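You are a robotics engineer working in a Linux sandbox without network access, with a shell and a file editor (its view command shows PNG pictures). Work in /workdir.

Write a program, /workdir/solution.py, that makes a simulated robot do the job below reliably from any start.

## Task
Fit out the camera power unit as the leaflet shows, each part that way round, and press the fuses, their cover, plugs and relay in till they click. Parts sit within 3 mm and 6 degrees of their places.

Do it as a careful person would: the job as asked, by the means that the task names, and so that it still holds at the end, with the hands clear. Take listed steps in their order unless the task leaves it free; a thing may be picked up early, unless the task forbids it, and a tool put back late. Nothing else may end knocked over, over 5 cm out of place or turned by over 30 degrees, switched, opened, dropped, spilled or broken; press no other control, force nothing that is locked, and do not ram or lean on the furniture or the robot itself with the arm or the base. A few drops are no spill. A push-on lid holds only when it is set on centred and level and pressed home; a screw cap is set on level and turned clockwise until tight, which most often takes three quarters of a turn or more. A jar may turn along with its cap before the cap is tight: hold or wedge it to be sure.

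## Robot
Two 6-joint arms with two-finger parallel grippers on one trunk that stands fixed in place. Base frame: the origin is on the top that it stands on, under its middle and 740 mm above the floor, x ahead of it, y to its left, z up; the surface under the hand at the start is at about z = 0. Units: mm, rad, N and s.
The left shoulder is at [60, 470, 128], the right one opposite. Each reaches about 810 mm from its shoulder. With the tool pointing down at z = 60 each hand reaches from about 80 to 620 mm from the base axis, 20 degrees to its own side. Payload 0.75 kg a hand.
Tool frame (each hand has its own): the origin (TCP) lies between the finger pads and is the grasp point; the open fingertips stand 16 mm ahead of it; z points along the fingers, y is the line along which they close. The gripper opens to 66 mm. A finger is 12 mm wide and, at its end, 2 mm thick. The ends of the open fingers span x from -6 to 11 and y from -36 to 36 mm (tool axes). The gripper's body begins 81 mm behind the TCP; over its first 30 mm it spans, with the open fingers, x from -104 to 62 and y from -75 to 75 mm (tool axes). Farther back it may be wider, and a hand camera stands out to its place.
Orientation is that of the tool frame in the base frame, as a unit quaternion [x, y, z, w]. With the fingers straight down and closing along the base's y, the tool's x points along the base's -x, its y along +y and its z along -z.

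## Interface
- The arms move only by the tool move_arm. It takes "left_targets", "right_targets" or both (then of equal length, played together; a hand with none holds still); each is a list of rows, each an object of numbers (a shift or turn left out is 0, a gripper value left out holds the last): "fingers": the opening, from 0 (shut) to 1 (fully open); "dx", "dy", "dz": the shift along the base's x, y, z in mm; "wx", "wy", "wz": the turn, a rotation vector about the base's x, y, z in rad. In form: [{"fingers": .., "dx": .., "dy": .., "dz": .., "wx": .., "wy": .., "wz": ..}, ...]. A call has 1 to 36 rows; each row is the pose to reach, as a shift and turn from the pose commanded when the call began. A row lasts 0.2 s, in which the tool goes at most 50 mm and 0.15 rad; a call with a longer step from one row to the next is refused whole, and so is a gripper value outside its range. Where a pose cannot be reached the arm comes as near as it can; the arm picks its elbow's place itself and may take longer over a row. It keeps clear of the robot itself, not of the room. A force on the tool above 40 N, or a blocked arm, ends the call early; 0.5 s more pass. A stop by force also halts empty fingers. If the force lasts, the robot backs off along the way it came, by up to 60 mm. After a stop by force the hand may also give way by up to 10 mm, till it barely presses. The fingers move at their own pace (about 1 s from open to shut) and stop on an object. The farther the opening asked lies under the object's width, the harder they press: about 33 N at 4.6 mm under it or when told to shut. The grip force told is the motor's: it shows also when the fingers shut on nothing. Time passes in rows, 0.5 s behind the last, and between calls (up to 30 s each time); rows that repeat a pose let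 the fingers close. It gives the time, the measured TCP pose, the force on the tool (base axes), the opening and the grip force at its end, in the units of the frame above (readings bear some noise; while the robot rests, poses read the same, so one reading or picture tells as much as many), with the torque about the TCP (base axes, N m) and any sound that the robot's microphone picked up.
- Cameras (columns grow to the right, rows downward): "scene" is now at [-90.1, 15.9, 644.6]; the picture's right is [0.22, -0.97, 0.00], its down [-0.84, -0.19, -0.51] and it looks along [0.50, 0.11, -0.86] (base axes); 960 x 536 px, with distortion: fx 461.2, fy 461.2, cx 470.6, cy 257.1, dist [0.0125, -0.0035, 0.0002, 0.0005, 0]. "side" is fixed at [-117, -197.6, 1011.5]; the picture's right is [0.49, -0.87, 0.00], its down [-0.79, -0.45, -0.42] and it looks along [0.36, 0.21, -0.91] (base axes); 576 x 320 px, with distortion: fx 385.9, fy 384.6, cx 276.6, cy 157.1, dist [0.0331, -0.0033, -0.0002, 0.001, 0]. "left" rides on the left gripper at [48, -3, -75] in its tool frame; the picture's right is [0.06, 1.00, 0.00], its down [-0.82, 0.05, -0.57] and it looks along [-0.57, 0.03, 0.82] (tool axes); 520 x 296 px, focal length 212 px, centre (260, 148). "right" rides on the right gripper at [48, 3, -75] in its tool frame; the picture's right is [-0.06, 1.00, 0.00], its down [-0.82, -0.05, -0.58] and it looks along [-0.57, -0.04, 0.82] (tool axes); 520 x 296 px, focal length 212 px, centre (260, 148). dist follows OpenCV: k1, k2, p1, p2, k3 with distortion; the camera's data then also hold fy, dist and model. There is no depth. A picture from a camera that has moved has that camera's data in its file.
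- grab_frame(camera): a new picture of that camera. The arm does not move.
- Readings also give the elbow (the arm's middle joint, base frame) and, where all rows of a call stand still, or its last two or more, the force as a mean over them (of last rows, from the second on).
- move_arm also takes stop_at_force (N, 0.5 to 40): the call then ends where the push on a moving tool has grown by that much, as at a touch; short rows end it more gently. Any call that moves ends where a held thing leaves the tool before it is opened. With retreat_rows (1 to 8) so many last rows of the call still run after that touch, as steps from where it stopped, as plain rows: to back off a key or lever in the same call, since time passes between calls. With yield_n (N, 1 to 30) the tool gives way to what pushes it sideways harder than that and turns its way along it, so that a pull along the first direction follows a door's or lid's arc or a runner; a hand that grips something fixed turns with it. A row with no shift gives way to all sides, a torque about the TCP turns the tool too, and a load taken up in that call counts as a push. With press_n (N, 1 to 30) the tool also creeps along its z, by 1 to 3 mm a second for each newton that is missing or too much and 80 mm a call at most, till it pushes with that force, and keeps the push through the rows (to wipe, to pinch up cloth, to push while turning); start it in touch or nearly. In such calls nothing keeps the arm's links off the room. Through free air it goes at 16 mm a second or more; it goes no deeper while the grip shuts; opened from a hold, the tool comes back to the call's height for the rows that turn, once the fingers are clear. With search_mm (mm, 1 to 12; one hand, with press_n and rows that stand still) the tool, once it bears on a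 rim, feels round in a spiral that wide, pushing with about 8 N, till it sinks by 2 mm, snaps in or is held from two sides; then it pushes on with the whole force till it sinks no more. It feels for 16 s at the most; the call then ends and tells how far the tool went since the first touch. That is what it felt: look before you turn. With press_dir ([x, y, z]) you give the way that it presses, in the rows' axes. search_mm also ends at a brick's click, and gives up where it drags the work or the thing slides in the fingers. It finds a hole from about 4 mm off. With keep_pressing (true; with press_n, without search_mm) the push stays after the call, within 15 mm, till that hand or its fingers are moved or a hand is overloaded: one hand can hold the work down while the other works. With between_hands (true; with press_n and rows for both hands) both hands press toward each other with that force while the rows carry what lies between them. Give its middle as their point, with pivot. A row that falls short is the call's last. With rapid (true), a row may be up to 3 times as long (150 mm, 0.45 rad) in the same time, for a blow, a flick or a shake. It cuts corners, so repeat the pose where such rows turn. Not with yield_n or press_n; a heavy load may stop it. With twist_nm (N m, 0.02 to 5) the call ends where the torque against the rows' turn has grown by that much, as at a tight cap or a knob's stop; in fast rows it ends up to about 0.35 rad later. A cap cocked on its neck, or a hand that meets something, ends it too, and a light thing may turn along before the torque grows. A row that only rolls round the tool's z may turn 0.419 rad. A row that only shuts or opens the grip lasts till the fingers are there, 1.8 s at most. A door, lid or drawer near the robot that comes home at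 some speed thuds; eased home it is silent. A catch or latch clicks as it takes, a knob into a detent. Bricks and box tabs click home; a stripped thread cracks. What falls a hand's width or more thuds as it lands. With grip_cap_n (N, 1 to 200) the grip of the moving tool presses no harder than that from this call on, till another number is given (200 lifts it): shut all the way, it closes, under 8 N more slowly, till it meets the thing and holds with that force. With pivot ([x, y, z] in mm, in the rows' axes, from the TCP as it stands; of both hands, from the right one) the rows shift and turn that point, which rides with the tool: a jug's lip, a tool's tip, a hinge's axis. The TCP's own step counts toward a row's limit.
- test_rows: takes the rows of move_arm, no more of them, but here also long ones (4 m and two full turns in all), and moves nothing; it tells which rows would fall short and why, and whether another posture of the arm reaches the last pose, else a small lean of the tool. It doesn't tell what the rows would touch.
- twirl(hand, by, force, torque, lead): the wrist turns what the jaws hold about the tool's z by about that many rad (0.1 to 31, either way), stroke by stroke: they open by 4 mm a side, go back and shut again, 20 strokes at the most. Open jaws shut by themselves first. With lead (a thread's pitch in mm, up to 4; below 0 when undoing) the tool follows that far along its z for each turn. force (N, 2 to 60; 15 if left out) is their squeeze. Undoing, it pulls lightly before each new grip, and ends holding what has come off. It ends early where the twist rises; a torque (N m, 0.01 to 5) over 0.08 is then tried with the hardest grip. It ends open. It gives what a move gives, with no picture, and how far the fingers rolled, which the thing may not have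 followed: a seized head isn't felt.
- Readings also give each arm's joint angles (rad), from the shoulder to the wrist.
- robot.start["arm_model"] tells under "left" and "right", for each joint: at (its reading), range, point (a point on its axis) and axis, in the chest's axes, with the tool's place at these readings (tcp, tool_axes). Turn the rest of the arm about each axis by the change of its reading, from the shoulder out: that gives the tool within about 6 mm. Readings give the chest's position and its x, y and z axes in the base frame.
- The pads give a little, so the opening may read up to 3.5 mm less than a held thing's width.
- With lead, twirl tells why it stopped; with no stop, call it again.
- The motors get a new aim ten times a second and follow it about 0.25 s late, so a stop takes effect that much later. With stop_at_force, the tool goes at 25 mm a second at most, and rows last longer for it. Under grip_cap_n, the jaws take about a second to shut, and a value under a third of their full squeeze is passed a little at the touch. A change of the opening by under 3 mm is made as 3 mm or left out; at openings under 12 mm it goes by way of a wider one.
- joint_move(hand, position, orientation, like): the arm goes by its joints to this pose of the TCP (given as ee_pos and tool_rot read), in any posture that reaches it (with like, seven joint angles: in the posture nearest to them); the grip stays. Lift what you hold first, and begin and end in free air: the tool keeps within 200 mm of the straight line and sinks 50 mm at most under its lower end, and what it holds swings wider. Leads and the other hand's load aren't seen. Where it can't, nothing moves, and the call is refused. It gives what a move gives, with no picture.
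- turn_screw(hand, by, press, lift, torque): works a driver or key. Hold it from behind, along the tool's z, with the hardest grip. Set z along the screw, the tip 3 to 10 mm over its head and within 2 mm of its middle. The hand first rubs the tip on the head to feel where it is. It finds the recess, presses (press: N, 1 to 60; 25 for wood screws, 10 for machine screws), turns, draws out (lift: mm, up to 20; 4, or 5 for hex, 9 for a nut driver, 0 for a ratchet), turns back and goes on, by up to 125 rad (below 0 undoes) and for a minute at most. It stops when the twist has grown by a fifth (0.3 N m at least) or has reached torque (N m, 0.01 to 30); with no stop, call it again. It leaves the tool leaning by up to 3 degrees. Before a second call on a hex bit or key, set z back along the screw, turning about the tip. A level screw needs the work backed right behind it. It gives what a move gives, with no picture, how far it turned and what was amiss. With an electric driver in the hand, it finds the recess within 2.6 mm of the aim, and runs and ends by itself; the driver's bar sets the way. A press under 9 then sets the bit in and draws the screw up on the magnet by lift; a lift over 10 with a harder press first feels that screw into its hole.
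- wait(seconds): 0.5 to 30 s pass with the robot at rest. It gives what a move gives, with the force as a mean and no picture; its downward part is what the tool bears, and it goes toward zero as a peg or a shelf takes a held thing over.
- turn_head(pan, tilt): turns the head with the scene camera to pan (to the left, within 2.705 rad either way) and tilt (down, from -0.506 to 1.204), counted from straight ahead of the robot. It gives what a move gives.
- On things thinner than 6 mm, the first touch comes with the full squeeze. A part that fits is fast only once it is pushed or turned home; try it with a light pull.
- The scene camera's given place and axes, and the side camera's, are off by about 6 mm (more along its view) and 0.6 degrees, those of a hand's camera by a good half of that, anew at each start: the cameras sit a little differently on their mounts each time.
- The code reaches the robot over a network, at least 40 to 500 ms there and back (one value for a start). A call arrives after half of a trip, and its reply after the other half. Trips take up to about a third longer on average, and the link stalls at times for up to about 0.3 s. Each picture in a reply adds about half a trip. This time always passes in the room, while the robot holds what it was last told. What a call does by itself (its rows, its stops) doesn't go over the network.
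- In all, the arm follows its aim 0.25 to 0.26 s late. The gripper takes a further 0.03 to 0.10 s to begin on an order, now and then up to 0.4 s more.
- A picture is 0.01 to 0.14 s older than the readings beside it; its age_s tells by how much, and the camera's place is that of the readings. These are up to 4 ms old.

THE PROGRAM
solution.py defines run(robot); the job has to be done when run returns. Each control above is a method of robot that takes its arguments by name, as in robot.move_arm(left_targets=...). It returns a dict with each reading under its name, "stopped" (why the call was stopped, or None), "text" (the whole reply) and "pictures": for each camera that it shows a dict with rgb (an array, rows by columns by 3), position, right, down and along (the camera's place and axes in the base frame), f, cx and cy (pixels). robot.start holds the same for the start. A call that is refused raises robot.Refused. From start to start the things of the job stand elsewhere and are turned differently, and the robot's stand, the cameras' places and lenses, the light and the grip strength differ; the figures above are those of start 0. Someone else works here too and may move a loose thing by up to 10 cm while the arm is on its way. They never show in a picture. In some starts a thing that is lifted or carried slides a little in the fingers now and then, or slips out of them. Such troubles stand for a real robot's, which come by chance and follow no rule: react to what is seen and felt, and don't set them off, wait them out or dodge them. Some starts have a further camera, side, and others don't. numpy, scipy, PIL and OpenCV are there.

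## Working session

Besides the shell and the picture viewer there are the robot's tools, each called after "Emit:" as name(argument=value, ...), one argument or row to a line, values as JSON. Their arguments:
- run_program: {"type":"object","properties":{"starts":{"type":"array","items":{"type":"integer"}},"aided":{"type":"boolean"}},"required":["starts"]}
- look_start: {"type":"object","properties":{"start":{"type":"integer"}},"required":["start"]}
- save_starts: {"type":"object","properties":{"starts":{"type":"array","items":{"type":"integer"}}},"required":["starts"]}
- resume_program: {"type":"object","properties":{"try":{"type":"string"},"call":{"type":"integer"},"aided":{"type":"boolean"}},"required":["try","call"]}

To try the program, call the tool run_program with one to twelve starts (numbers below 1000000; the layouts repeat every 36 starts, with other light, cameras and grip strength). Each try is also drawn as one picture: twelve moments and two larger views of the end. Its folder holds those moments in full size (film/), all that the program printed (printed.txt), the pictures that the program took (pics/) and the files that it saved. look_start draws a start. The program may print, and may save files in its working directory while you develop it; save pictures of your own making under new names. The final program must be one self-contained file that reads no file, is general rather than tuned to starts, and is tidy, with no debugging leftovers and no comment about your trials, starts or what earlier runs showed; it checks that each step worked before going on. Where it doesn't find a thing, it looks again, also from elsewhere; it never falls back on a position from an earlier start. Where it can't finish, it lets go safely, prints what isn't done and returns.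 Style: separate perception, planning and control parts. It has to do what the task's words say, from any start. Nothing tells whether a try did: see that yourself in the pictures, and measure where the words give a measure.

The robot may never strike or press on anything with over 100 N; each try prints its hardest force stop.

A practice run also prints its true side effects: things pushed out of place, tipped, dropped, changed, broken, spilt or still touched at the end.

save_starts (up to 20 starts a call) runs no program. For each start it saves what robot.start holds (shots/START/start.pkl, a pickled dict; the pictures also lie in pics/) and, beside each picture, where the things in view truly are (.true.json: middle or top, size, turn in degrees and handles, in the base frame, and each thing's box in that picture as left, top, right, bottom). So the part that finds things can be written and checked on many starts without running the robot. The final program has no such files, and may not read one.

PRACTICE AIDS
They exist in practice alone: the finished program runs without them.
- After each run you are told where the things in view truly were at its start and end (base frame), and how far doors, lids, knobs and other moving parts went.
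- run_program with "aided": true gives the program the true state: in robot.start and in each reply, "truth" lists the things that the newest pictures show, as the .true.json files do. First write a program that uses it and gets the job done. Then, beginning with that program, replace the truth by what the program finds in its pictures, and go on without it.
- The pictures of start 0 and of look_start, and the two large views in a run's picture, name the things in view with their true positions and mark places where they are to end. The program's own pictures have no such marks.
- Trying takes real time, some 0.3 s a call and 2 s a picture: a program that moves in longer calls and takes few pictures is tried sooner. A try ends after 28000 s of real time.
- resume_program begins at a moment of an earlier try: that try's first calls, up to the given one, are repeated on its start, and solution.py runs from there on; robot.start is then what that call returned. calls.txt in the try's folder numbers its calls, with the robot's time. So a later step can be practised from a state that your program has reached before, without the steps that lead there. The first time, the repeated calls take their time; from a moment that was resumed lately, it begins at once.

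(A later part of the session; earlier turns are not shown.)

View /workdir/runs/044_start231/film.png

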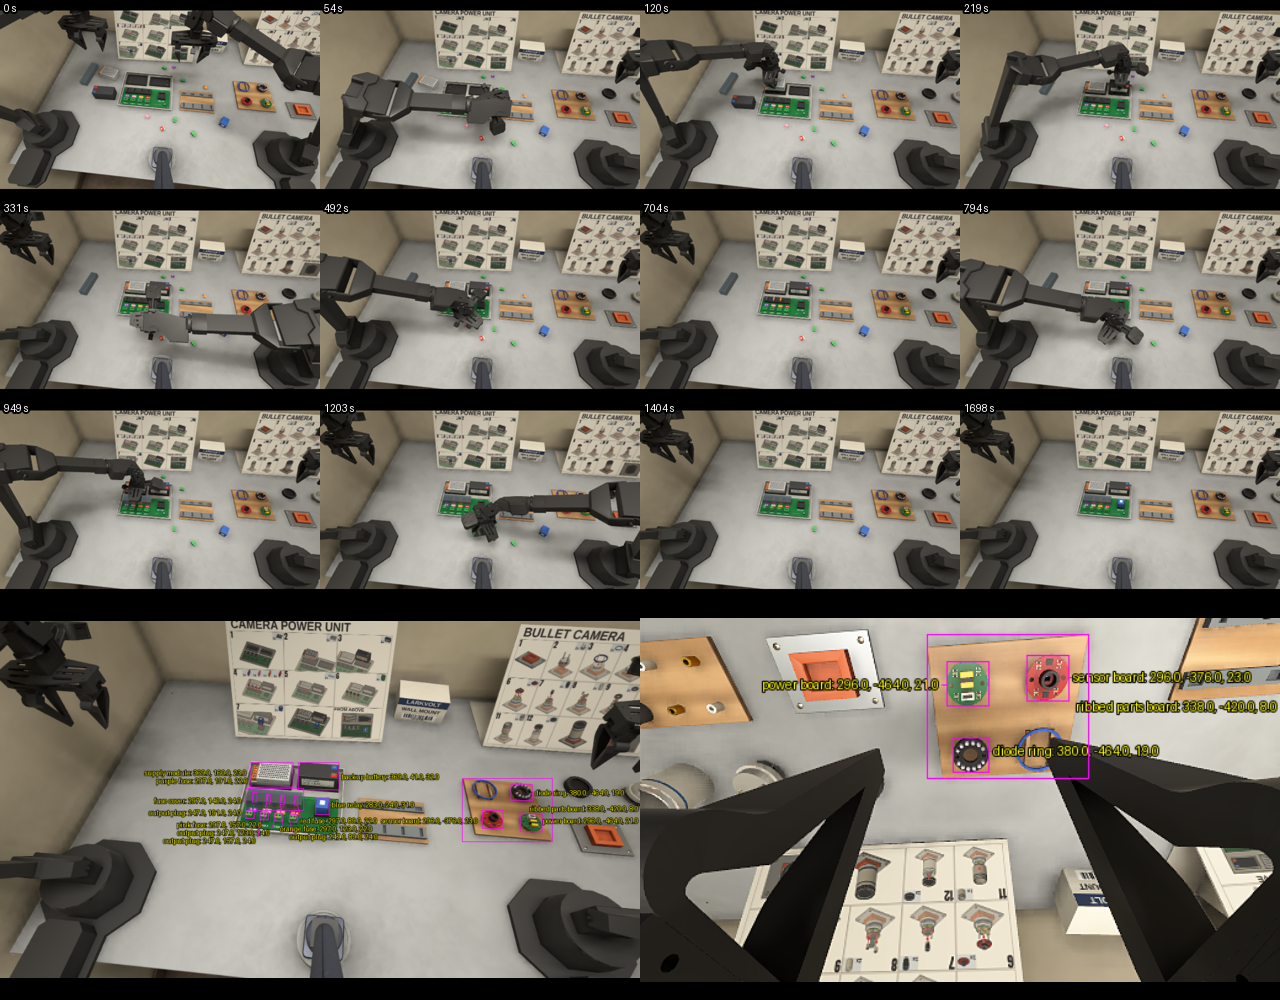

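Emit:
run_program(
  starts=[217,220,223,226,229,232,235,238,241,244,247,250],
)

```text
start 217: the program ran to its end; ended at 1726 s after 816 calls; force stops 0; side effects: none; picture: runs/045_start217/film.png
truly, at the start (base frame, mm): supply module middle [250.0, 389.0, 17.0], turned 155.0 degrees; backup battery middle [125.0, 2.0, 26.0], turned 4.0 degrees; purple fuse middle [481.0, -242.0, 3.0], turned 131.0 degrees; pink fuse middle [249.0, -210.0, 6.0], turned -84.0 degrees; orange fuse middle [361.0, -206.0, 6.0], turned 1.0 degrees; red fuse middle [424.0, -159.0, 3.0], turned -32.0 degrees; output plug middle [182.0, -187.0, 6.0], turned -123.0 degrees; output plug middle [99.0, -121.0, 6.0], turned -77.0 degrees; output plug middle [163.0, -130.0, 6.0], turned -87.0 degrees; output plug middle [524.0, -204.0, 6.0], turned 21.0 degrees; blue relay middle [503.0, 165.0, 14.0], turned 145.0 degrees; fuse cover middle [419.0, 331.0, 14.0], turned -70.0 degrees; power unit chassis middle [313.0, 100.0, 11.0], turned -90.0 degrees; fuse stand middle [302.0, -126.0, 8.0], turned -91.0 degrees; leaflet middle [637.0, 100.0, 133.0], turned -90.0 degrees; sensor board middle [296.0, -376.0, 23.0], turned -90.0 degrees
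truly, at the end (base frame, mm): supply module middle [370.0, 160.0, 23.0], turned -90.0 degrees; backup battery middle [370.0, 41.0, 32.0], turned -90.0 degrees; purple fuse middle [297.0, 191.0, 22.0], turned -90.0 degrees; pink fuse middle [297.0, 157.0, 22.0], turned -90.0 degrees; orange fuse middle [297.0, 123.0, 22.0], turned -90.0 degrees; red fuse middle [297.0, 89.0, 22.0], turned -90.0 degrees; output plug middle [247.0, 123.0, 24.0], turned 90.0 degrees; output plug middle [247.0, 89.0, 24.0], turned 90.0 degrees; output plug middle [247.0, 157.0, 24.0], turned 90.0 degrees; output plug middle [247.0, 191.0, 24.0], turned 90.0 degrees; blue relay middle [283.0, 24.0, 31.0], turned 179.0 degrees; fuse cover middle [297.0, 140.0, 24.0], turned -90.0 degrees; power board middle [296.0, -464.0, 21.0], turned -90.0 degrees; diode ring middle [380.0, -464.0, 19.0], turned -90.0 degrees; sensor board middle [296.0, -376.0, 23.0], turned -90.0 degrees; ribbed parts board middle [338.0, -420.0, 8.0], turned -90.0 degrees
All parts are fitted.

start 220: the program ran to its end; ended at 1823 s after 766 calls; force stops 0; side effects: none; picture: runs/045_start220/film.png
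truly, at the start (base frame, mm): supply module middle [267.0, 350.0, 17.0], turned 27.0 degrees; backup battery middle [55.0, 124.0, 26.0], turned 117.0 degrees; purple fuse middle [339.0, -102.0, 3.0], turned -79.0 degrees; pink fuse middle [427.0, 155.0, 3.0], turned -83.0 degrees; orange fuse middle [397.0, 76.0, 3.0], turned 127.0 degrees; red fuse middle [133.0, -180.0, 3.0], turned 135.0 degrees; output plug middle [443.0, 36.0, 6.0], turned -140.0 degrees; output plug middle [352.0, -204.0, 6.0], turned 83.0 degrees; output plug middle [88.0, 34.0, 6.0], turned -93.0 degrees; output plug middle [143.0, -244.0, 6.0], turned 93.0 degrees; blue relay middle [459.0, -114.0, 14.0], turned -27.0 degrees; fuse cover middle [408.0, 355.0, 14.0], turned -133.0 degrees; fuse stand middle [228.0, -95.0, 8.0], turned -90.0 degrees; power unit chassis middle [263.0, 150.0, 11.0], turned -90.0 degrees; sensor board middle [246.0, -326.0, 23.0], turned -90.0 degrees; sealing ring middle [330.0, -326.0, 18.0], turned -90.0 degrees
truly, at the end (base frame, mm): supply module middle [320.0, 210.0, 23.0], turned -90.0 degrees; backup battery middle [319.0, 90.0, 32.0], turned -90.0 degrees; purple fuse middle [247.0, 241.0, 22.0], turned -90.0 degrees; pink fuse middle [247.0, 207.0, 22.0], turned -91.0 degrees; orange fuse middle [247.0, 173.0, 22.0], turned -90.0 degrees; red fuse middle [247.0, 139.0, 22.0], turned 90.0 degrees; output plug middle [197.0, 241.0, 24.0], turned 90.0 degrees; output plug middle [197.0, 173.0, 24.0], turned 90.0 degrees; output plug middle [197.0, 139.0, 24.0], turned 90.0 degrees; output plug middle [197.0, 207.0, 24.0], turned 90.0 degrees; blue relay middle [233.0, 74.0, 31.0], turned 179.0 degrees; fuse cover middle [247.0, 190.0, 24.0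], turned 90.0 degrees; diode ring middle [330.0, -414.0, 19.0], turned -90.0 degrees; power board middle [246.0, -414.0, 21.0], turned -90.0 degrees; ribbed parts board middle [288.0, -370.0, 8.0], turned -90.0 degrees; sealing ring middle [330.0, -326.0, 18.0], turned -90.0 degrees
All parts are fitted.

start 223: the program ran to its end; ended at 1960 s after 838 calls; force stops 0; side effects: none; picture: runs/045_start223/film.png
truly, at the start (base frame, mm): supply module middle [121.0, 273.0, 17.0], turned -107.0 degrees; backup battery middle [418.0, 314.0, 26.0], turned 23.0 degrees; purple fuse middle [318.0, -47.0, 3.0], turned -178.0 degrees; pink fuse middle [367.0, -101.0, 3.0], turned 95.0 degrees; orange fuse middle [191.0, -191.0, 3.0], turned 163.0 degrees; red fuse middle [191.0, -317.0, 3.0], turned -138.0 degrees; output plug middle [419.0, -73.0, 6.0], turned 25.0 degrees; output plug middle [371.0, -62.0, 6.0], turned -26.0 degrees; output plug middle [127.0, -70.0, 6.0], turned 47.0 degrees; output plug middle [265.0, -96.0, 12.0], turned 70.0 degrees; blue relay middle [132.0, -234.0, 14.0], turned -174.0 degrees; fuse cover middle [311.0, 426.0, 14.0], turned -41.0 degrees; fuse stand middle [258.0, -150.0, 8.0], turned -88.0 degrees; power unit chassis middle [313.0, 100.0, 11.0], turned -90.0 degrees; sensor board middle [296.0, -376.0, 23.0], turned -90.0 degrees; sealing ring middle [380.0, -376.0, 18.0], turned -90.0 degrees
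truly, at the end (base frame, mm): supply module middle [369.0, 160.0, 23.0], turned -90.0 degrees; backup battery middle [370.0, 40.0, 32.0], turned -90.0 degrees; purple fuse middle [297.0, 191.0, 22.0], turned -90.0 degrees; pink fuse middle [297.0, 157.0, 22.0], turned -90.0 degrees; orange fuse middle [297.0, 123.0, 22.0], turned -90.0 degrees; red fuse middle [297.0, 89.0, 22.0], turned -90.0 degrees; output plug middle [247.0, 191.0, 24.0], turned 89.0 degrees; output plug middle [247.0, 157.0, 24.0], turned 89.0 degrees; output plug middle [247.0, 123.0, 24.0], turned 90.0 degrees; output plug middle [247.0, 89.0, 24.0], turned 90.0 degrees; blue relay middle [283.0, 24.0, 31.0], turned 180.0 degrees; fuse cover middle [297.0, 140.0, 24.0], turned 90.0 degrees; power board middle [296.0, -464.0, 21.0], turned -90.0 degrees; diode ring middle [380.0, -464.0, 19.0], turned -90.0 degrees; sensor board middle [296.0, -376.0, 23.0], turned -90.0 degrees; ribbed parts board middle [338.0, -420.0, 8.0], turned -90.0 degrees
All parts are fitted.

start 226: the program ran to its end; ended at 1654 s after 756 calls; force stops 0; side effects: none; picture: runs/045_start226/film.png
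truly, at the start (base frame, mm): supply module middle [451.0, 348.0, 17.0], turned -28.0 degrees; backup battery middle [310.0, 335.0, 26.0], turned 116.0 degrees; purple fuse middle [382.0, -112.0, 3.0], turned 133.0 degrees; pink fuse middle [172.0, 77.0, 3.0], turned -143.0 degrees; orange fuse middle [500.0, 70.0, 3.0], turned 73.0 degrees; red fuse middle [95.0, -127.0, 3.0], turned 5.0 degrees; output plug middle [392.0, -65.0, 6.0], turned -136.0 degrees; output plug middle [109.0, 75.0, 6.0], turned 72.0 degrees; output plug middle [363.0, -238.0, 6.0], turned -9.0 degrees; output plug middle [83.0, -25.0, 6.0], turned 89.0 degrees; blue relay middle [477.0, 17.0, 14.0], turned 135.0 degrees; fuse cover middle [480.0, 197.0, 14.0], turned -104.0 degrees; fuse stand middle [278.0, -145.0, 8.0], turned -90.0 degrees; power unit chassis middle [313.0, 100.0, 11.0], turned -90.0 degrees; leaflet middle [637.0, 100.0, 133.0], turned -90.0 degrees; sealing ring middle [380.0, -376.0, 18.0], turned -90.0 degrees
truly, at the end (base frame, mm): supply module middle [369.0, 160.0, 23.0], turned -90.0 degrees; backup battery middle [368.0, 41.0, 32.0], turned -90.0 degrees; purple fuse middle [297.0, 191.0, 22.0], turned -90.0 degrees; pink fuse middle [297.0, 157.0, 22.0], turned 91.0 degrees; orange fuse middle [297.0, 123.0, 22.0], turned 91.0 degrees; red fuse middle [297.0, 89.0, 22.0], turned 90.0 degrees; output plug middle [247.0, 157.0, 24.0], turned 90.0 degrees; output plug middle [247.0, 123.0, 24.0], turned 89.0 degrees; output plug middle [247.0, 191.0, 24.0], turned 89.0 degrees; output plug middle [247.0, 89.0, 24.0], turned 90.0 degrees; blue relay middle [283.0, 24.0, 31.0], turned 180.0 degrees; fuse cover middle [297.0, 140.0, 24.0], turned 90.0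 degrees; power board middle [296.0, -464.0, 21.0], turned -90.0 degrees; diode ring middle [380.0, -464.0, 19.0], turned -90.0 degrees; sensor board middle [296.0, -376.0, 23.0], turned -90.0 degrees; ribbed parts board middle [338.0, -420.0, 8.0], turned -90.0 degrees
All parts are fitted.

start 229: the program ran to its end; ended at 2015 s after 826 calls; force stops 0; side effects: none; picture: runs/045_start229/film.png
truly, at the start (base frame, mm): supply module middle [45.0, 310.0, 17.0], turned -86.0 degrees; backup battery middle [272.0, 303.0, 26.0], turned -18.0 degrees; purple fuse middle [160.0, -237.0, 3.0], turned 150.0 degrees; pink fuse middle [210.0, -183.0, 3.0], turned 90.0 degrees; orange fuse middle [138.0, -32.0, 3.0], turned -165.0 degrees; red fuse middle [220.0, -134.0, 3.0], turned 26.0 degrees; output plug middle [158.0, 13.0, 6.0], turned -115.0 degrees; output plug middle [443.0, 9.0, 6.0], turned 27.0 degrees; output plug middle [80.0, -72.0, 6.0], turned 43.0 degrees; output plug middle [381.0, -59.0, 9.0], turned 69.0 degrees; blue relay middle [374.0, 278.0, 14.0], turned -84.0 degrees; fuse cover middle [412.0, 380.0, 14.0], turned -157.0 degrees; fuse stand middle [315.0, -131.0, 8.0], turned -92.0 degrees; power unit chassis middle [313.0, 100.0, 11.0], turned -90.0 degrees; leaflet middle [591.0, 96.0, 133.0], turned -88.0 degrees; sensor board middle [296.0, -376.0, 23.0], turned -90.0 degrees
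truly, at the end (base frame, mm): supply module middle [370.0, 160.0, 23.0], turned -90.0 degrees; backup battery middle [369.0, 41.0, 32.0], turned -90.0 degrees; purple fuse middle [297.0, 191.0, 22.0], turned -89.0 degrees; pink fuse middle [297.0, 157.0, 22.0], turned 91.0 degrees; orange fuse middle [297.0, 123.0, 22.0], turned 90.0 degrees; red fuse middle [297.0, 89.0, 22.0], turned 90.0 degrees; output plug middle [247.0, 191.0, 24.0], turned 90.0 degrees; output plug middle [247.0, 123.0, 24.0], turned 90.0 degrees; output plug middle [247.0, 157.0, 24.0], turned 90.0 degrees; output plug middle [247.0, 89.0, 24.0], turned 89.0 degrees; blue relay middle [283.0, 24.0, 31.0], turned 180.0 degrees; fuse cover middle [297.0, 140.0, 24.0], turned -90.0 degrees; power board middle [296.0, -464.0, 21.0], turned -90.0 degrees; diode ring middle [380.0, -464.0, 19.0], turned -90.0 degrees; sensor board middle [296.0, -376.0, 23.0], turned -90.0 degrees; ribbed parts board middle [338.0, -420.0, 8.0], turned -90.0 degrees
All parts are fitted.

start 232: the program ran to its end; ended at 1843 s after 822 calls; force stops 0; side effects: none; picture: runs/045_start232/film.png
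truly, at the start (base frame, mm): supply module middle [256.0, 421.0, 17.0], turned 44.0 degrees; backup battery middle [306.0, 285.0, 26.0], turned -174.0 degrees; purple fuse middle [448.0, 52.0, 3.0], turned -152.0 degrees; pink fuse middle [447.0, 274.0, 3.0], turned 144.0 degrees; orange fuse middle [171.0, -63.0, 3.0], turned 84.0 degrees; red fuse middle [373.0, -128.0, 3.0], turned -26.0 degrees; output plug middle [474.0, -151.0, 6.0], turned -141.0 degrees; output plug middle [79.0, 6.0, 6.0], turned 113.0 degrees; output plug middle [158.0, 56.0, 6.0], turned -144.0 degrees; output plug middle [410.0, -144.0, 6.0], turned 172.0 degrees; blue relay middle [132.0, -11.0, 14.0], turned -111.0 degrees; fuse cover middle [430.0, 423.0, 14.0], turned -56.0 degrees; fuse stand middle [278.0, -145.0, 8.0], turned -90.0 degrees; power unit chassis middle [313.0, 100.0, 11.0], turned -90.0 degrees; leaflet middle [606.0, 155.0, 133.0], turned -91.0 degrees; sealing ring middle [380.0, -376.0, 18.0], turned -90.0 degrees
truly, at the end (base frame, mm): supply module middle [369.0, 159.0, 23.0], turned -90.0 degrees; backup battery middle [369.0, 40.0, 32.0], turned -90.0 degrees; purple fuse middle [297.0, 191.0, 22.0], turned -91.0 degrees; pink fuse middle [297.0, 157.0, 23.0], turned -90.0 degrees; orange fuse middle [297.0, 123.0, 22.0], turned -90.0 degrees; red fuse middle [297.0, 89.0, 22.0], turned -90.0 degrees; output plug middle [247.0, 123.0, 24.0], turned 89.0 degrees; output plug middle [247.0, 89.0, 24.0], turned 90.0 degrees; output plug middle [247.0, 157.0, 24.0], turned 90.0 degrees; output plug middle [247.0, 191.0, 24.0], turned 90.0 degrees; blue relay middle [283.0, 24.0, 31.0], turned 180.0 degrees; fuse cover middle [297.0, 140.0, 24.0],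 turned -90.0 degrees; power board middle [296.0, -464.0, 21.0], turned -90.0 degrees; diode ring middle [380.0, -464.0, 19.0], turned -90.0 degrees; sensor board middle [296.0, -376.0, 23.0], turned -90.0 degrees; ribbed parts board middle [338.0, -420.0, 8.0], turned -90.0 degrees
All parts are fitted.

start 235: the program ran to its end; ended at 1744 s after 827 calls; force stops 0; side effects: none; picture: runs/045_start235/film.png
truly, at the start (base frame, mm): supply module middle [296.0, 392.0, 17.0], turned 79.0 degrees; backup battery middle [434.0, 283.0, 26.0], turned -168.0 degrees; purple fuse middle [281.0, -258.0, 3.0], turned 71.0 degrees; pink fuse middle [388.0, -169.0, 3.0], turned 134.0 degrees; orange fuse middle [261.0, -303.0, 3.0], turned -40.0 degrees; red fuse middle [146.0, -68.0, 3.0], turned 25.0 degrees; output plug middle [171.0, 188.0, 6.0], turned 14.0 degrees; output plug middle [109.0, -195.0, 6.0], turned 31.0 degrees; output plug middle [173.0, 13.0, 6.0], turned -95.0 degrees; output plug middle [149.0, 49.0, 6.0], turned -114.0 degrees; blue relay middle [476.0, 143.0, 14.0], turned -67.0 degrees; fuse cover middle [476.0, 433.0, 14.0], turned 97.0 degrees; diode ring middle [380.0, -464.0, 19.0], turned -90.0 degrees; sealing ring middle [380.0, -376.0, 18.0], turned -90.0 degrees; power board middle [296.0, -464.0, 21.0], turned -90.0 degrees; ribbed parts board middle [338.0, -420.0, 8.0], turned -90.0 degrees
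truly, at the end (base frame, mm): supply module middle [369.0, 160.0, 23.0], turned -90.0 degrees; backup battery middle [368.0, 41.0, 32.0], turned -90.0 degrees; purple fuse middle [297.0, 191.0, 22.0], turned -91.0 degrees; pink fuse middle [297.0, 157.0, 22.0], turned 91.0 degrees; orange fuse middle [297.0, 123.0, 22.0], turned -90.0 degrees; red fuse middle [297.0, 89.0, 22.0], turned 90.0 degrees; output plug middle [247.0, 191.0, 24.0], turned 90.0 degrees; output plug middle [247.0, 157.0, 24.0], turned 90.0 degrees; output plug middle [247.0, 89.0, 24.0], turned 90.0 degrees; output plug middle [247.0, 123.0, 24.0], turned 90.0 degrees; blue relay middle [283.0, 24.0, 31.0], turned 180.0 degrees; fuse cover middle [297.0, 140.0, 24.0], turned -90.0 degrees; power board middle [296.0, -464.0, 21.0], turned -90.0 degrees; diode ring middle [380.0, -464.0, 19.0], turned -90.0 degrees; sensor board middle [296.0, -376.0, 23.0], turned -90.0 degrees; ribbed parts board middle [338.0, -420.0, 8.0], turned -90.0 degrees
All parts are fitted.

start 238: the program ran to its end; ended at 1984 s after 848 calls; force stops 0; side effects: none; picture: runs/045_start238/film.png
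truly, at the start (base frame, mm): supply module middle [208.0, 314.0, 17.0], turned 132.0 degrees; backup battery middle [368.0, 365.0, 26.0], turned 5.0 degrees; purple fuse middle [491.0, -64.0, 3.0], turned 154.0 degrees; pink fuse middle [73.0, -53.0, 3.0], turned 128.0 degrees; orange fuse middle [180.0, -191.0, 3.0], turned 99.0 degrees; red fuse middle [178.0, -75.0, 3.0], turned 111.0 degrees; output plug middle [168.0, 15.0, 6.0], turned 75.0 degrees; output plug middle [475.0, 142.0, 6.0], turned -91.0 degrees; output plug middle [398.0, -117.0, 6.0], turned -71.0 degrees; output plug middle [482.0, -11.0, 6.0], turned -119.0 degrees; blue relay middle [475.0, -192.0, 14.0], turned -48.0 degrees; fuse cover middle [434.0, 284.0, 14.0], turned 164.0 degrees; fuse stand middle [278.0, -145.0, 8.0], turned -90.0 degrees; power unit chassis middle [313.0, 100.0, 11.0], turned -90.0 degrees; leaflet middle [624.0, 66.0, 133.0], turned -90.0 degrees; sealing ring middle [380.0, -376.0, 18.0], turned -90.0 degrees
truly, at the end (base frame, mm): supply module middle [370.0, 159.0, 23.0], turned -90.0 degrees; backup battery middle [370.0, 41.0, 32.0], turned -90.0 degrees; purple fuse middle [297.0, 191.0, 22.0], turned -90.0 degrees; pink fuse middle [297.0, 157.0, 22.0], turned -90.0 degrees; orange fuse middle [297.0, 123.0, 22.0], turned -91.0 degrees; red fuse middle [297.0, 89.0, 22.0], turned -90.0 degrees; output plug middle [247.0, 157.0, 24.0], turned 90.0 degrees; output plug middle [247.0, 89.0, 24.0], turned 90.0 degrees; output plug middle [247.0, 191.0, 24.0], turned 90.0 degrees; output plug middle [247.0, 123.0, 24.0], turned 89.0 degrees; blue relay middle [283.0, 24.0, 31.0], turned 179.0 degrees; fuse cover middle [297.0, 140.0, 24.0], turned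 -90.0 degrees; power board middle [296.0, -464.0, 21.0], turned -90.0 degrees; diode ring middle [380.0, -464.0, 19.0], turned -90.0 degrees; sensor board middle [296.0, -376.0, 23.0], turned -90.0 degrees; ribbed parts board middle [338.0, -420.0, 8.0], turned -90.0 degrees
All parts are fitted.

start 241: the program ran to its end; ended at 1814 s after 775 calls; force stops 0; side effects: none; picture: runs/045_start241/film.png
truly, at the start (base frame, mm): supply module middle [69.0, 306.0, 17.0], turned 148.0 degrees; backup battery middle [329.0, 381.0, 26.0], turned 159.0 degrees; purple fuse middle [168.0, 105.0, 3.0], turned 55.0 degrees; pink fuse middle [208.0, -324.0, 3.0], turned 161.0 degrees; orange fuse middle [189.0, -170.0, 3.0], turned -108.0 degrees; red fuse middle [419.0, -125.0, 3.0], turned 91.0 degrees; output plug middle [384.0, -219.0, 6.0], turned 100.0 degrees; output plug middle [106.0, 66.0, 6.0], turned -145.0 degrees; output plug middle [463.0, -3.0, 6.0], turned 177.0 degrees; output plug middle [363.0, -269.0, 6.0], turned 35.0 degrees; blue relay middle [48.0, -99.0, 14.0], turned -67.0 degrees; fuse cover middle [432.0, 401.0, 14.0], turned 82.0 degrees; power unit chassis middle [313.0, 100.0, 11.0], turned -90.0 degrees; sensor board middle [296.0, -376.0, 23.0], turned -90.0 degrees; sealing ring middle [380.0, -376.0, 18.0], turned -90.0 degrees; leaflet middle [616.0, 91.0, 133.0], turned -90.0 degrees
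truly, at the end (base frame, mm): supply module middle [370.0, 160.0, 23.0], turned -90.0 degrees; backup battery middle [370.0, 39.0, 32.0], turned -90.0 degrees; purple fuse middle [297.0, 191.0, 22.0], turned -90.0 degrees; pink fuse middle [297.0, 157.0, 22.0], turned -90.0 degrees; orange fuse middle [297.0, 123.0, 22.0], turned -90.0 degrees; red fuse middle [297.0, 89.0, 22.0], turned -89.0 degrees; output plug middle [247.0, 89.0, 24.0], turned 90.0 degrees; output plug middle [247.0, 123.0, 24.0], turned 90.0 degrees; output plug middle [247.0, 157.0, 24.0], turned 90.0 degrees; output plug middle [247.0, 191.0, 24.0], turned 90.0 degrees; blue relay middle [283.0, 24.0, 31.0], turned 179.0 degrees; fuse cover middle [297.0, 140.0, 24.0], turned -90.0 degrees; power board middle [296.0, -464.0, 21.0], turned -90.0 degrees; diode ring middle [380.0, -464.0, 19.0], turned -90.0 degrees; sensor board middle [296.0, -376.0, 23.0], turned -90.0 degrees; ribbed parts board middle [338.0, -420.0, 8.0], turned -90.0 degrees
All parts are fitted.

start 244: the program ran to its end; ended at 1775 s after 851 calls; force stops 0; side effects: none; picture: runs/045_start244/film.png
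truly, at the start (base frame, mm): supply module middle [229.0, 343.0, 17.0], turned 9.0 degrees; backup battery middle [361.0, 305.0, 26.0], turned -80.0 degrees; purple fuse middle [501.0, -112.0, 3.0], turned 149.0 degrees; pink fuse middle [465.0, -15.0, 3.0], turned -99.0 degrees; orange fuse middle [464.0, -66.0, 3.0], turned 69.0 degrees; red fuse middle [490.0, 50.0, 3.0], turned 61.0 degrees; output plug middle [458.0, 231.0, 6.0], turned -113.0 degrees; output plug middle [181.0, -165.0, 6.0], turned -126.0 degrees; output plug middle [112.0, -221.0, 6.0], turned -8.0 degrees; output plug middle [311.0, -167.0, 12.0], turned 6.0 degrees; blue relay middle [516.0, -162.0, 14.0], turned 162.0 degrees; fuse cover middle [475.0, 334.0, 14.0], turned -68.0 degrees; fuse stand middle [320.0, -195.0, 8.0], turned -65.0 degrees; power unit chassis middle [313.0, 100.0, 11.0], turned -90.0 degrees; leaflet middle [637.0, 100.0, 133.0], turned -90.0 degrees; sealing ring middle [380.0, -376.0, 18.0], turned -90.0 degrees
truly, at the end (base frame, mm): supply module middle [369.0, 159.0, 23.0], turned -90.0 degrees; backup battery middle [368.0, 41.0, 32.0], turned -90.0 degrees; purple fuse middle [297.0, 191.0, 22.0], turned -90.0 degrees; pink fuse middle [297.0, 157.0, 22.0], turned -90.0 degrees; orange fuse middle [297.0, 123.0, 22.0], turned -88.0 degrees; red fuse middle [297.0, 89.0, 22.0], turned -90.0 degrees; output plug middle [247.0, 157.0, 24.0], turned 90.0 degrees; output plug middle [247.0, 123.0, 24.0], turned 89.0 degrees; output plug middle [247.0, 191.0, 24.0], turned 90.0 degrees; output plug middle [247.0, 89.0, 24.0], turned 89.0 degrees; blue relay middle [283.0, 24.0, 31.0], turned 180.0 degrees; fuse cover middle [297.0, 140.0, 24.0], turned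 -90.0 degrees; power board middle [296.0, -464.0, 21.0], turned -90.0 degrees; diode ring middle [380.0, -464.0, 19.0], turned -90.0 degrees; sensor board middle [296.0, -376.0, 23.0], turned -90.0 degrees; ribbed parts board middle [338.0, -420.0, 8.0], turned -90.0 degrees
All parts are fitted.

start 247: the program ran to its end; ended at 3 s after 2 calls; force stops 0; side effects: none; picture: runs/045_start247/film.png
truly, at the start (base frame, mm): supply module middle [259.0, 509.0, 17.0], turned 13.0 degrees; backup battery middle [161.0, 353.0, 26.0], turned -136.0 degrees; purple fuse middle [109.0, 16.0, 3.0], turned -53.0 degrees; pink fuse middle [69.0, 76.0, 3.0], turned -11.0 degrees; orange fuse middle [232.0, -169.0, 9.0], turned -118.0 degrees; red fuse middle [332.0, -216.0, 3.0], turned 62.0 degrees; output plug middle [390.0, 312.0, 6.0], turned -46.0 degrees; output plug middle [408.0, 107.0, 6.0], turned 135.0 degrees; output plug middle [90.0, -218.0, 6.0], turned -15.0 degrees; output plug middle [421.0, -114.0, 6.0], turned 125.0 degrees; blue relay middle [331.0, -62.0, 14.0], turned -175.0 degrees; fuse cover middle [306.0, 382.0, 14.0], turned -107.0 degrees; fuse stand middle [228.0, -95.0, 8.0], turned -90.0 degrees; power unit chassis middle [263.0, 150.0, 11.0], turned -90.0 degrees; leaflet middle [587.0, 150.0, 133.0], turned -90.0 degrees; sensor board middle [246.0, -326.0, 23.0], turned -90.0 degrees
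truly, at the end (base frame, mm): supply module middle [259.0, 509.0, 17.0], turned 13.0 degrees; backup battery middle [161.0, 353.0, 26.0], turned -136.0 degrees; purple fuse middle [109.0, 16.0, 3.0], turned -53.0 degrees; pink fuse middle [69.0, 76.0, 3.0], turned -11.0 degrees; orange fuse middle [232.0, -169.0, 9.0], turned -118.0 degrees; red fuse middle [332.0, -216.0, 3.0], turned 62.0 degrees; output plug middle [390.0, 312.0, 6.0], turned -46.0 degrees; output plug middle [408.0, 107.0, 6.0], turned 135.0 degrees; output plug middle [90.0, -218.0, 6.0], turned -15.0 degrees; output plug middle [421.0, -114.0, 6.0], turned 125.0 degrees; blue relay middle [331.0, -62.0, 14.0], turned -175.0 degrees; fuse cover middle [306.0, 382.0, 14.0], turned -107.0 degrees; fuse stand middle [228.0, -95.0, 8.0], turned -90.0 degrees; power unit chassis middle [263.0, 150.0, 11.0], turned -90.0 degrees; leaflet middle [587.0, 150.0, 133.0], turned -90.0 degrees; sensor board middle [246.0, -326.0, 23.0], turned -90.0 degrees
Not done: supply, battery, purple fuse, pink fuse, orange fuse, red fuse, fuse cover, plug, plug, plug, plug, relay. The last trouble: 'NoneType' object is not subscriptable.

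start 250: the program ran to its end; ended at 1811 s after 819 calls; force stops 0; side effects: none; picture: runs/045_start250/film.png
truly, at the start (base frame, mm): supply module middle [317.0, 306.0, 17.0], turned 114.0 degrees; backup battery middle [195.0, 311.0, 26.0], turned 29.0 degrees; purple fuse middle [453.0, 11.0, 3.0], turned -53.0 degrees; pink fuse middle [113.0, 29.0, 3.0], turned 26.0 degrees; orange fuse middle [344.0, -263.0, 3.0], turned 109.0 degrees; red fuse middle [127.0, -63.0, 3.0], turned -8.0 degrees; output plug middle [475.0, 81.0, 6.0], turned 151.0 degrees; output plug middle [504.0, -8.0, 6.0], turned 43.0 degrees; output plug middle [62.0, 86.0, 6.0], turned -12.0 degrees; output plug middle [477.0, -169.0, 6.0], turned -47.0 degrees; blue relay middle [380.0, -189.0, 14.0], turned 57.0 degrees; fuse cover middle [443.0, 356.0, 14.0], turned 41.0 degrees; fuse stand middle [278.0, -145.0, 8.0], turned -90.0 degrees; power unit chassis middle [313.0, 100.0, 11.0], turned -90.0 degrees; leaflet middle [637.0, 100.0, 133.0], turned -90.0 degrees; sealing ring middle [380.0, -376.0, 18.0], turned -90.0 degrees
truly, at the end (base frame, mm): supply module middle [369.0, 159.0, 23.0], turned -90.0 degrees; backup battery middle [369.0, 40.0, 32.0], turned -90.0 degrees; purple fuse middle [297.0, 191.0, 22.0], turned -90.0 degrees; pink fuse middle [297.0, 157.0, 22.0], turned -91.0 degrees; orange fuse middle [297.0, 123.0, 22.0], turned -91.0 degrees; red fuse middle [297.0, 89.0, 22.0], turned -89.0 degrees; output plug middle [247.0, 157.0, 24.0], turned 92.0 degrees; output plug middle [247.0, 123.0, 24.0], turned 90.0 degrees; output plug middle [247.0, 89.0, 24.0], turned 90.0 degrees; output plug middle [247.0, 191.0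, 24.0], turned 90.0 degrees; blue relay middle [283.0, 24.0, 31.0], turned 179.0 degrees; fuse cover middle [297.0, 140.0, 24.0], turned 90.0 degrees; power board middle [296.0, -464.0, 21.0], turned -90.0 degrees; diode ring middle [380.0, -464.0, 19.0], turned -90.0 degrees; sensor board middle [296.0, -376.0, 23.0], turned -90.0 degrees; ribbed parts board middle [338.0, -420.0, 8.0], turned -90.0 degrees
All parts are fitted.
```

```bash
cd /workdir; ls runs/045_start247 runs/045_start247/pics; cat runs/045_start247/calls.txt | cut -c1-300; cat runs/045_start247/printed.txt; ls src dev; wc -l src/*
```

```text
runs/045_start247:
calls.txt
film
film.png
pics
printed.txt
solution.py

runs/045_start247/pics:
000_left.json
000_left.png
000_right.json
000_right.png
000_scene.json
000_scene.png
000_side.json
000_side.png
1 0.8 s joint_move
2 3.3 s move_arm
Not done: supply, battery, purple fuse, pink fuse, orange fuse, red fuse, fuse cover, plug, plug, plug, plug, relay. The last trouble: 'NoneType' object is not subscriptable.
dev:
a1.py
an1.py
an2.py
an3.py
an4.pkl
an4.py
an4b.pkl
an5.py
ba1.pkl
ba1.py
ba2.pkl
ba2.py
base2.py
big.py
caught.py
crops.pkl
crops.py
crops2.py
devtools.py
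drops.pkl
e10.py
e11.py
e12.py
e13.py
e14.py
e20.py
e21.py
e22.py
e23.py
e30.py
e31.py
e32.py
e33.py
e40.py
e41.py
e5.py
e6.py
e7.py
e8.py
e9.py
ed.py
ex1.py
ex2.py
ex3.py
ex4.py
ex_base.py
ex_view.py
f1.py
f2.py
fall.py
fc.py
fd.py
fe.py
feas.py
felt.py
ff.py
fg.py
fh.pkl
fh.py
fh2.py
fing.py
flip.pkl
flip.py
flip2.py
fn.py
fo.py
fr.py
fv.py
h1.py
h2.py
i1.py
i2.py
kin0.py
kv.py
lf.py
lib.py
looks.pkl
looks.py
m1.py
m2.py
m3.py
m4.py
m5.py
m6.py
mk1.sh
mont.py
p1.py
p2.py
p3.py
q1.py
r1.py
r2.py
r3.py
rect.py
s1.py
s2.py
s3.py
s4.py
s5.py
s6.py
s7.py
s8.py
sv.py
sw.sh
t1.pkl
t1.py
t2.py
t3.pkl
t3.py
t4.py
t5.pkl
t5.py
t6.py
tr.sh
track0.py
truthworld.py
w1.py
w2.py
w3.py
w4.py
w5.py
w6.py
x1.py
x2.py
x3.py
x4.py
x5.py
x6.py
y1.py
y2.py
y3.py
y4.py

src:
10_geometry.py
20_kinematics.py
30_shapes.py
40_vision.py
42_hand.py
44_parts.py
45_fallen.py
46_survey.py
48_scene.py
50_planning.py
52_grips.py
60_control.py
70_job.py
    92 src/10_geometry.py
    98 src/20_kinematics.py
   248 src/30_shapes.py
   262 src/40_vision.py
    96 src/42_hand.py
   131 src/44_parts.py
   137 src/45_fallen.py
   239 src/46_survey.py
   139 src/48_scene.py
   205 src/50_planning.py
   282 src/52_grips.py
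   274 src/60_control.py
   449 src/70_job.py
  2652 total
```

View /workdir/runs/045_start247/film.png

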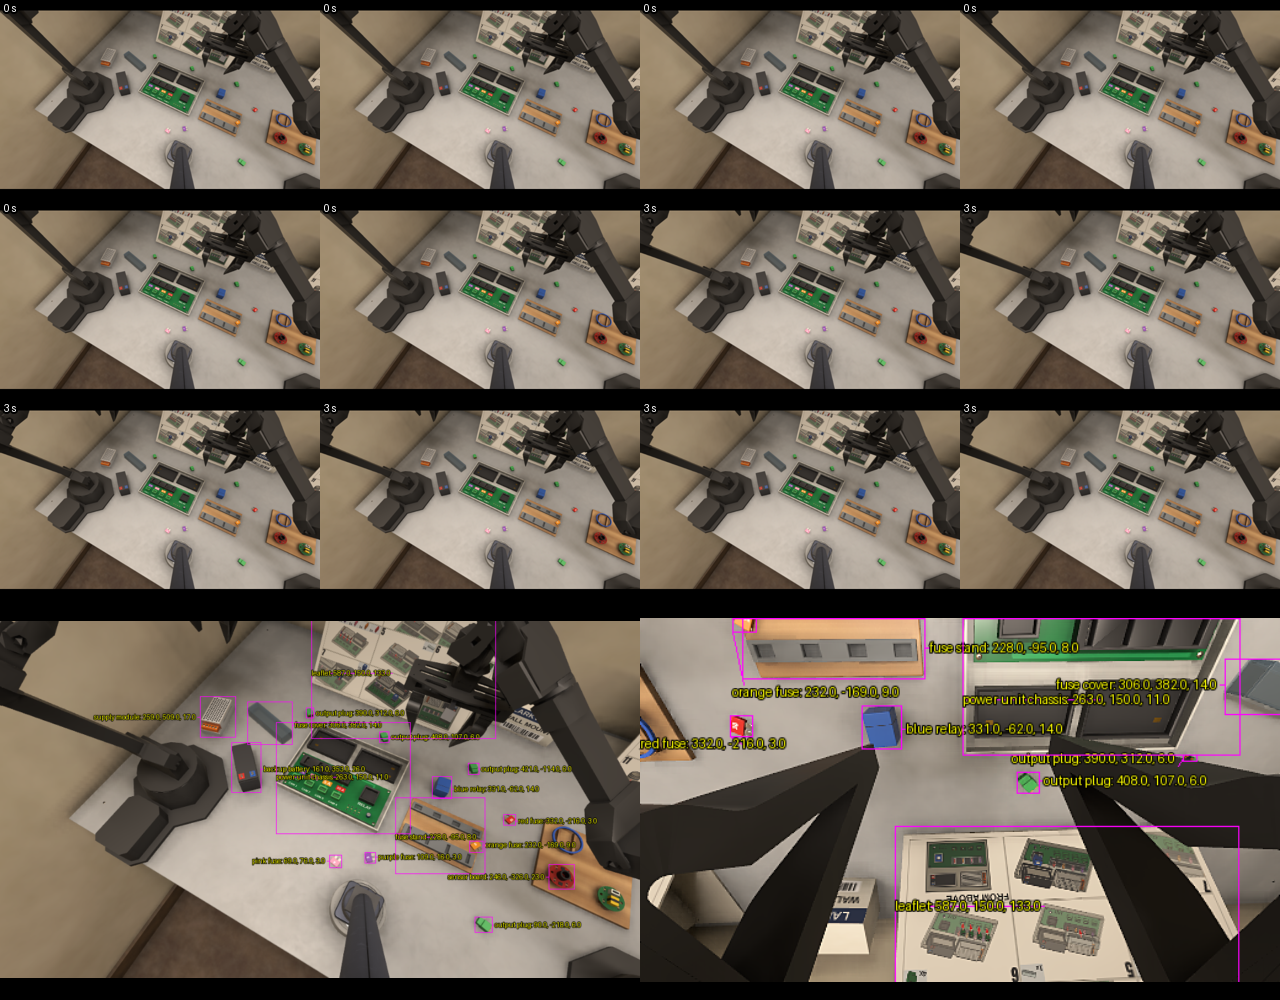

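Emit:
save_starts(
  starts=[247],
)

```text
shots/247: start.pkl, pics/000_scene.true.json, pics/000_right.true.json, pics/000_left.true.json, pics/000_side.true.json
```

```bash
cd /workdir; cat src/60_control.py
```

```text
# ======================================================================================
# Control
# ======================================================================================

class Trouble(Exception):
    """A step that did not work out."""


class NoWay(Trouble):
    """A move that was not begun, as no way was found for it."""


class Friction:
    """Each joint trails its command: it rests `sag` past it, less `play` in the way that it last moved."""

    DRIFT = np.array([0.0015, 0.006, 0.004, 0.003, 0.003, 0.002])
    NOISE = np.array([0.001, 0.0015, 0.0018, 0.003, 0.0025, 0.003])

    def __init__(self):
        self.state = np.c_[np.zeros(6), [0.003, 0.018, 0.008, 0.004, 0.005, 0.004]]
        self.doubt = np.array([np.diag([size, size / 2]) ** 2 for size in self.DRIFT])

    @property
    def play(self):
        return self.state[:, 1]

    def sag(self, q):
        usual = np.array([0, -0.005, 0.006, 0, 0.001, 0]) + [0, 0.0032, 0, 0.022, 0.005, 0] * Kinematics.weight_torques(q)
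        return usual + self.state[:, 0]

    def command(self, q, ways):
        return q - self.sag(q) + ways * self.play

    def forget(self, amount):
        self.doubt += np.array([np.diag([size, size / 5]) ** 2 for size in self.DRIFT * min(amount + 0.25, 1.5)])

    def learn(self, q, command, ways):
        misses = np.clip(command - self.command(q, ways), -0.03, 0.03)
        for joint in np.flatnonzero(ways):
            slope = np.array([1.0, -ways[joint]])
            gain = self.doubt[joint] @ slope / (slope @ self.doubt[joint] @ slope + self.NOISE[joint] ** 2)
            self.state[joint] -= gain * misses[joint]
            self.doubt[joint] -= np.outer(gain, slope @ self.doubt[joint])
        self.state[:, 1] = np.clip(self.play, 0.001, 0.03)


class Arm:
    """Moves one arm by its true pose, with the joints' friction made up for."""

    def __init__(self, robot, side):
        self.robot, self.side = robot, side
        self.kinematics, self.friction = Kinematics(side), Friction()
        self.sounds = []
        self.note(robot.start)
        self.kinematics.note_camera(self.read_pose, robot.start["pictures"][side]["position"])
        self.aim, self.sure = self.read_pose, False

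    def note(self, reply):
        trace_text(reply)  #dev
        self.reply = reply
        self.read_pose = make_pose(reply[f"{self.side}_ee_pos"], Rotation.from_quat(reply[f"{self.side}_tool_rot"]).as_matrix())
        self.q = self.kinematics.read_joints(self.read_pose)
        self.gap = reply[f"{self.side}_finger_gap"]
        self.force = np.array(reply[f"{self.side}_wrist_force"])
        self.listen(reply)

    def listen(self, reply):
        for line in reply.get("text", "").splitlines():
            if line.startswith("heard"):
                self.sounds += line.replace(",", " ").split()[1:]

    @property
    def pose(self):
        return self.kinematics.true_pose(self.q)

    def look(self, gap=None):
        """A picture from the hand, placed where the camera truly is, with the fingers hidden."""
        reply = self.robot.grab_frame(camera=self.side)
        self.listen(reply)
        picture = Picture.develop(reply["pictures"][self.side])
        self.q = self.kinematics.read_joints(picture.pose @ inverse(self.kinematics.read_mount))
        picture.pose = self.pose @ self.kinematics.mount
        picture.hidden = finger_mask(picture, self.kinematics.mount, gap or self.gap)
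        return picture

    def settle(self):
        """Gives the arm an absolute aim in free air, so that the aim is known again."""
        aim = self.kinematics.read_pose(self.friction.command(self.q, 0))
        try:
            self.note(self.robot.joint_move(hand=self.side, position=aim[:3, 3].tolist(),
                                            orientation=Rotation.from_matrix(aim[:3, :3]).as_quat().tolist()))
        except self.robot.Refused as refusal:
            trace("REFUSED", refusal)  #dev
            return
        self.aim, self.sure = aim, not self.reply["stopped"]

    def send(self, poses, gap=None, **options):
        """Plays aims as rows; False where the arm was stopped or fell short."""
        aims = [self.aim]
        for pose in poses:
            start, step = aims[-1], step_between(aims[-1], pose)
            parts = int(max(np.linalg.norm(step[:3]) / 48, np.linalg.norm(step[3:]) / 0.145)) + 1
            aims += [moved(start, step * (part + 1) / parts) for part in range(parts)]
        aims = aims[1:]
        while aims:
            rows = []
            while aims and len(rows) < 36 and np.linalg.norm((step := step_between(self.aim, aims[0]))[3:]) < 2.8:
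                last = aims.pop(0)
                rows.append(dict(zip(("dx", "dy", "dz", "wx", "wy", "wz"), step.round(5).tolist())))
                if gap is not None:
                    rows[-1]["fingers"] = float(np.clip(gap / FULL_GAP, 0, 1))
            self.note(self.robot.move_arm(**{f"{self.side}_targets": rows}, **options))
            self.aim = last
            if self.reply["stopped"] or "out of reach" in self.reply["text"]:
                self.aim, self.sure = self.read_pose, False
                return False
        return True

    def follow(self, path, gap=None, free=True):
        """Goes through the joint readings, a row each; a move through free air tells more about the friction."""
        anchor, ways, commands = self.q.copy(), np.zeros(6), []
        for q in path:
            moving = abs(q - anchor) > 0.001
            ways[moving], anchor[moving] = np.sign(q - anchor)[moving], q[moving]
            commands.append(self.friction.command(q, ways))
        self.friction.forget(abs(path[-1] - self.q).max())
        done = self.send([self.kinematics.read_pose(command) for command in commands + commands[-1:]], gap)
        if done and free and self.sure:
            self.friction.learn(self.q, commands[-1], ways)
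        return done

    def move(self, goal, speed=12.0, **options):
        """A short straight move; speed is per row."""
        path = straight_path(self.kinematics, self.pose, goal, speed)
        return path is not None and self.follow(path, **options)

    def push(self, pose, force):
        """Bears down with the fingertips, with about this force once the tool has come to the pose."""
        q = self.kinematics.true_joints(pose)
        torques = -force * self.kinematics.push_slopes(q, TIP)[2] / 1000
        aim = self.kinematics.read_pose(self.friction.command(q, np.clip(torques / 0.5, -1, 1)) + torques / STIFFNESS)
        return self.send([moved(self.aim, step_between(self.aim, aim) * share) for share in (0.5, 1, 1, 1)])

    def feel_in(self, force):
        """Feels round in a small spiral, with the held part on a rim, till the part sinks."""
        self.send([self.aim] * 2, press_n=force, search_mm=4, press_dir=[0, 0, -1])
        self.aim, self.sure = self.read_pose, False
        trace("  felt in", self.pose[:3, 3], self.force)  #dev
        self.settle()
        trace("  settled", self.pose[:3, 3], self.force)  #dev

    def set_gap(self, gap):
        return self.send([self.aim], gap)

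    def rise(self, height, speed=8.0):
        """Goes straight up, out of touch with anything."""
        goal = shift(z=height) @ self.pose
        for _ in range(3):
            self.move(goal, speed, free=False)
            if not self.sure:
                self.settle()
            if self.pose[2, 3] > goal[2, 3] - 5:
                break


@dataclass
class Hold:
    """A part in a hand. `grasp` is the tool's pose in the part's frame as it was taken, and `tool` as last seen."""
    arm: Arm
    part: Part
    grip: Grip
    origin: np.ndarray
    grasp: np.ndarray
    tool: np.ndarray
    loose: bool = False

    @property
    def pose(self):
        return self.arm.pose @ inverse(self.tool)

    def take_as_upside_down(self):
        over = half_turn(self.part.shape, 0)
        self.origin, self.grasp, self.tool = self.origin @ over, over @ self.grasp, over @ self.tool

    def firm(self):
        return abs(self.arm.gap + 1.5 - self.grip.width) < 3.5


class Cell:
    """Both arms, moved among what is known of the table. One works while the other waits at its side."""

    def __init__(self, robot, scene):
        self.robot, self.scene = robot, scene
        self.arms = {side: Arm(robot, side) for side in ("left", "right")}
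        self.planners = {side: Planner(arm.kinematics, scene) for side, arm in self.arms.items()}
        self.calibrated, self.parked, self.ways_back, self.sights = set(), set(), {}, []

    def travel(self, side, pose, gap=None, hold=None):
        self.park("right" if side == "left" else "left")
        self.parked.discard(side)
        self._go(self.arms[side], pose, gap, hold)

    def park(self, side):
        if side not in self.parked:
            self._go(self.arms[side], shift(300, 470 if side == "left" else -470, 250) @ DOWN, FULL_GAP)
            self.parked.add(side)

    def _go(self, arm, pose, gap, hold=None):
        balls, skip, speed = hand_balls(max(arm.gap, gap or 0)), [], 34.0
        if hold is not None:
            balls, skip, speed = np.vstack([balls, load_balls(hold.part.shape, hold.tool)]), [hold.part], 24.0
        if not arm.sure:
            arm.settle()
        planner, back = self.planners[arm.side], self.ways_back.get(arm.side, [])
        retreat = back if back and abs(back[0] - arm.q).max() < 0.1 and planner.clearance(back, balls, skip).min() > 0 else []
        for first in ([], retreat) if retreat else ([],):
            for margin in (12.0, 5.0) if arm.side in self.calibrated else (28.0, 14.0):
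                path = planner.route(first[-1] if first else arm.q, pose, balls, margin, speed, skip)
                if path is not None:
                    self.ways_back[arm.side] = path[::-1] + [first[-1] if first else arm.q]
                    if not arm.follow(first + path, gap):
                        planner.bumps += [arm.q] * ("blocked" in str(arm.reply["stopped"]))
                        raise Trouble("the arm was stopped on its way")
                    return
        raise NoWay("the arm has no free way")

    def survey(self, pan=0.1):
        """Takes a picture of the whole table from the head, with both arms out of the way."""
        for side in self.arms:
            self.park(side)
        self.robot.turn_head(pan=pan, tilt=0.98)
        self.scene.update(Picture.develop(self.robot.grab_frame(camera="scene")["pictures"]["scene"]))

    def view(self, side, point, distance, partners=(), skip=()):
        """A picture of a point from the hand, if possible from another side than its partners and any earlier ones."""
        planner, arm = self.planners[side], self.arms[side]
        partners = [unit(picture.pose[:3, 3] - point) for picture in partners]
        earlier = [toward for other, toward in self.sights if np.linalg.norm(other - point) < 15]
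        rings = (0, (-10, 0, 15), 14, 0), (35, (-10, 0, 15), 14, 0), (70, (-25, 0, 25, 45), 8, 2.5)
        options = [(view_cost(view, arm.q, partners, earlier) + cost, view) for farther, tilts, margin, cost in rings
                   for view in planner.views(point, distance + farther, tilts, margin, skip)]
        for _, view in sorted(options, key=lambda option: option[0])[:6]:
            with suppress(NoWay):
                self.travel(side, view.pose, FULL_GAP)
                self.sights.append((point, view.toward))
                return arm.look()
        raise Trouble("the hand's camera can't get a view")

    def calibrate(self, side):
        """Learns where a hand truly is, from pictures of the chassis; the left hand's findings set the frame."""
        if side in self.calibrated:
            return
        arm, chassis = self.arms[side], self.scene.chassis.pose
        views = [view for target in apply(chassis, [[-40, 60, 15], [-40, -60, 15], [30, 0, 15]]) for distance in (165, 230)
                 for view in self.planners[side].views(target, distance, (-25, 0, 25, 45), 24) if view.blocked > -4]
        shots = []
        for view in spread_views(views, arm.q, 10):
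            with suppress(NoWay):
                self.travel(side, view.pose, FULL_GAP)
                picture = arm.look()
                shots.append((arm.q, picture))
        found = shots and calibrate(arm.kinematics, shots, arm.gap, chassis, self.scene.seated())
        if not shots or found is None or np.linalg.norm((found - chassis)[:3, 3]) > 40:
            arm.kinematics.errors = Kinematics.USUAL_ERRORS
            for q, picture in shots: keep("cal " + side, picture, [("chassis", found)], q=q)  #dev
            raise Trouble("the hand's camera does not find the chassis")
        trace("calibrated", side, step_between(chassis, found))  #dev
        if side == "left":
            self.scene.anchor(found)
        else:
            arm.kinematics.move_foot(chassis @ inverse(found))
        self.calibrated.add(side)
```

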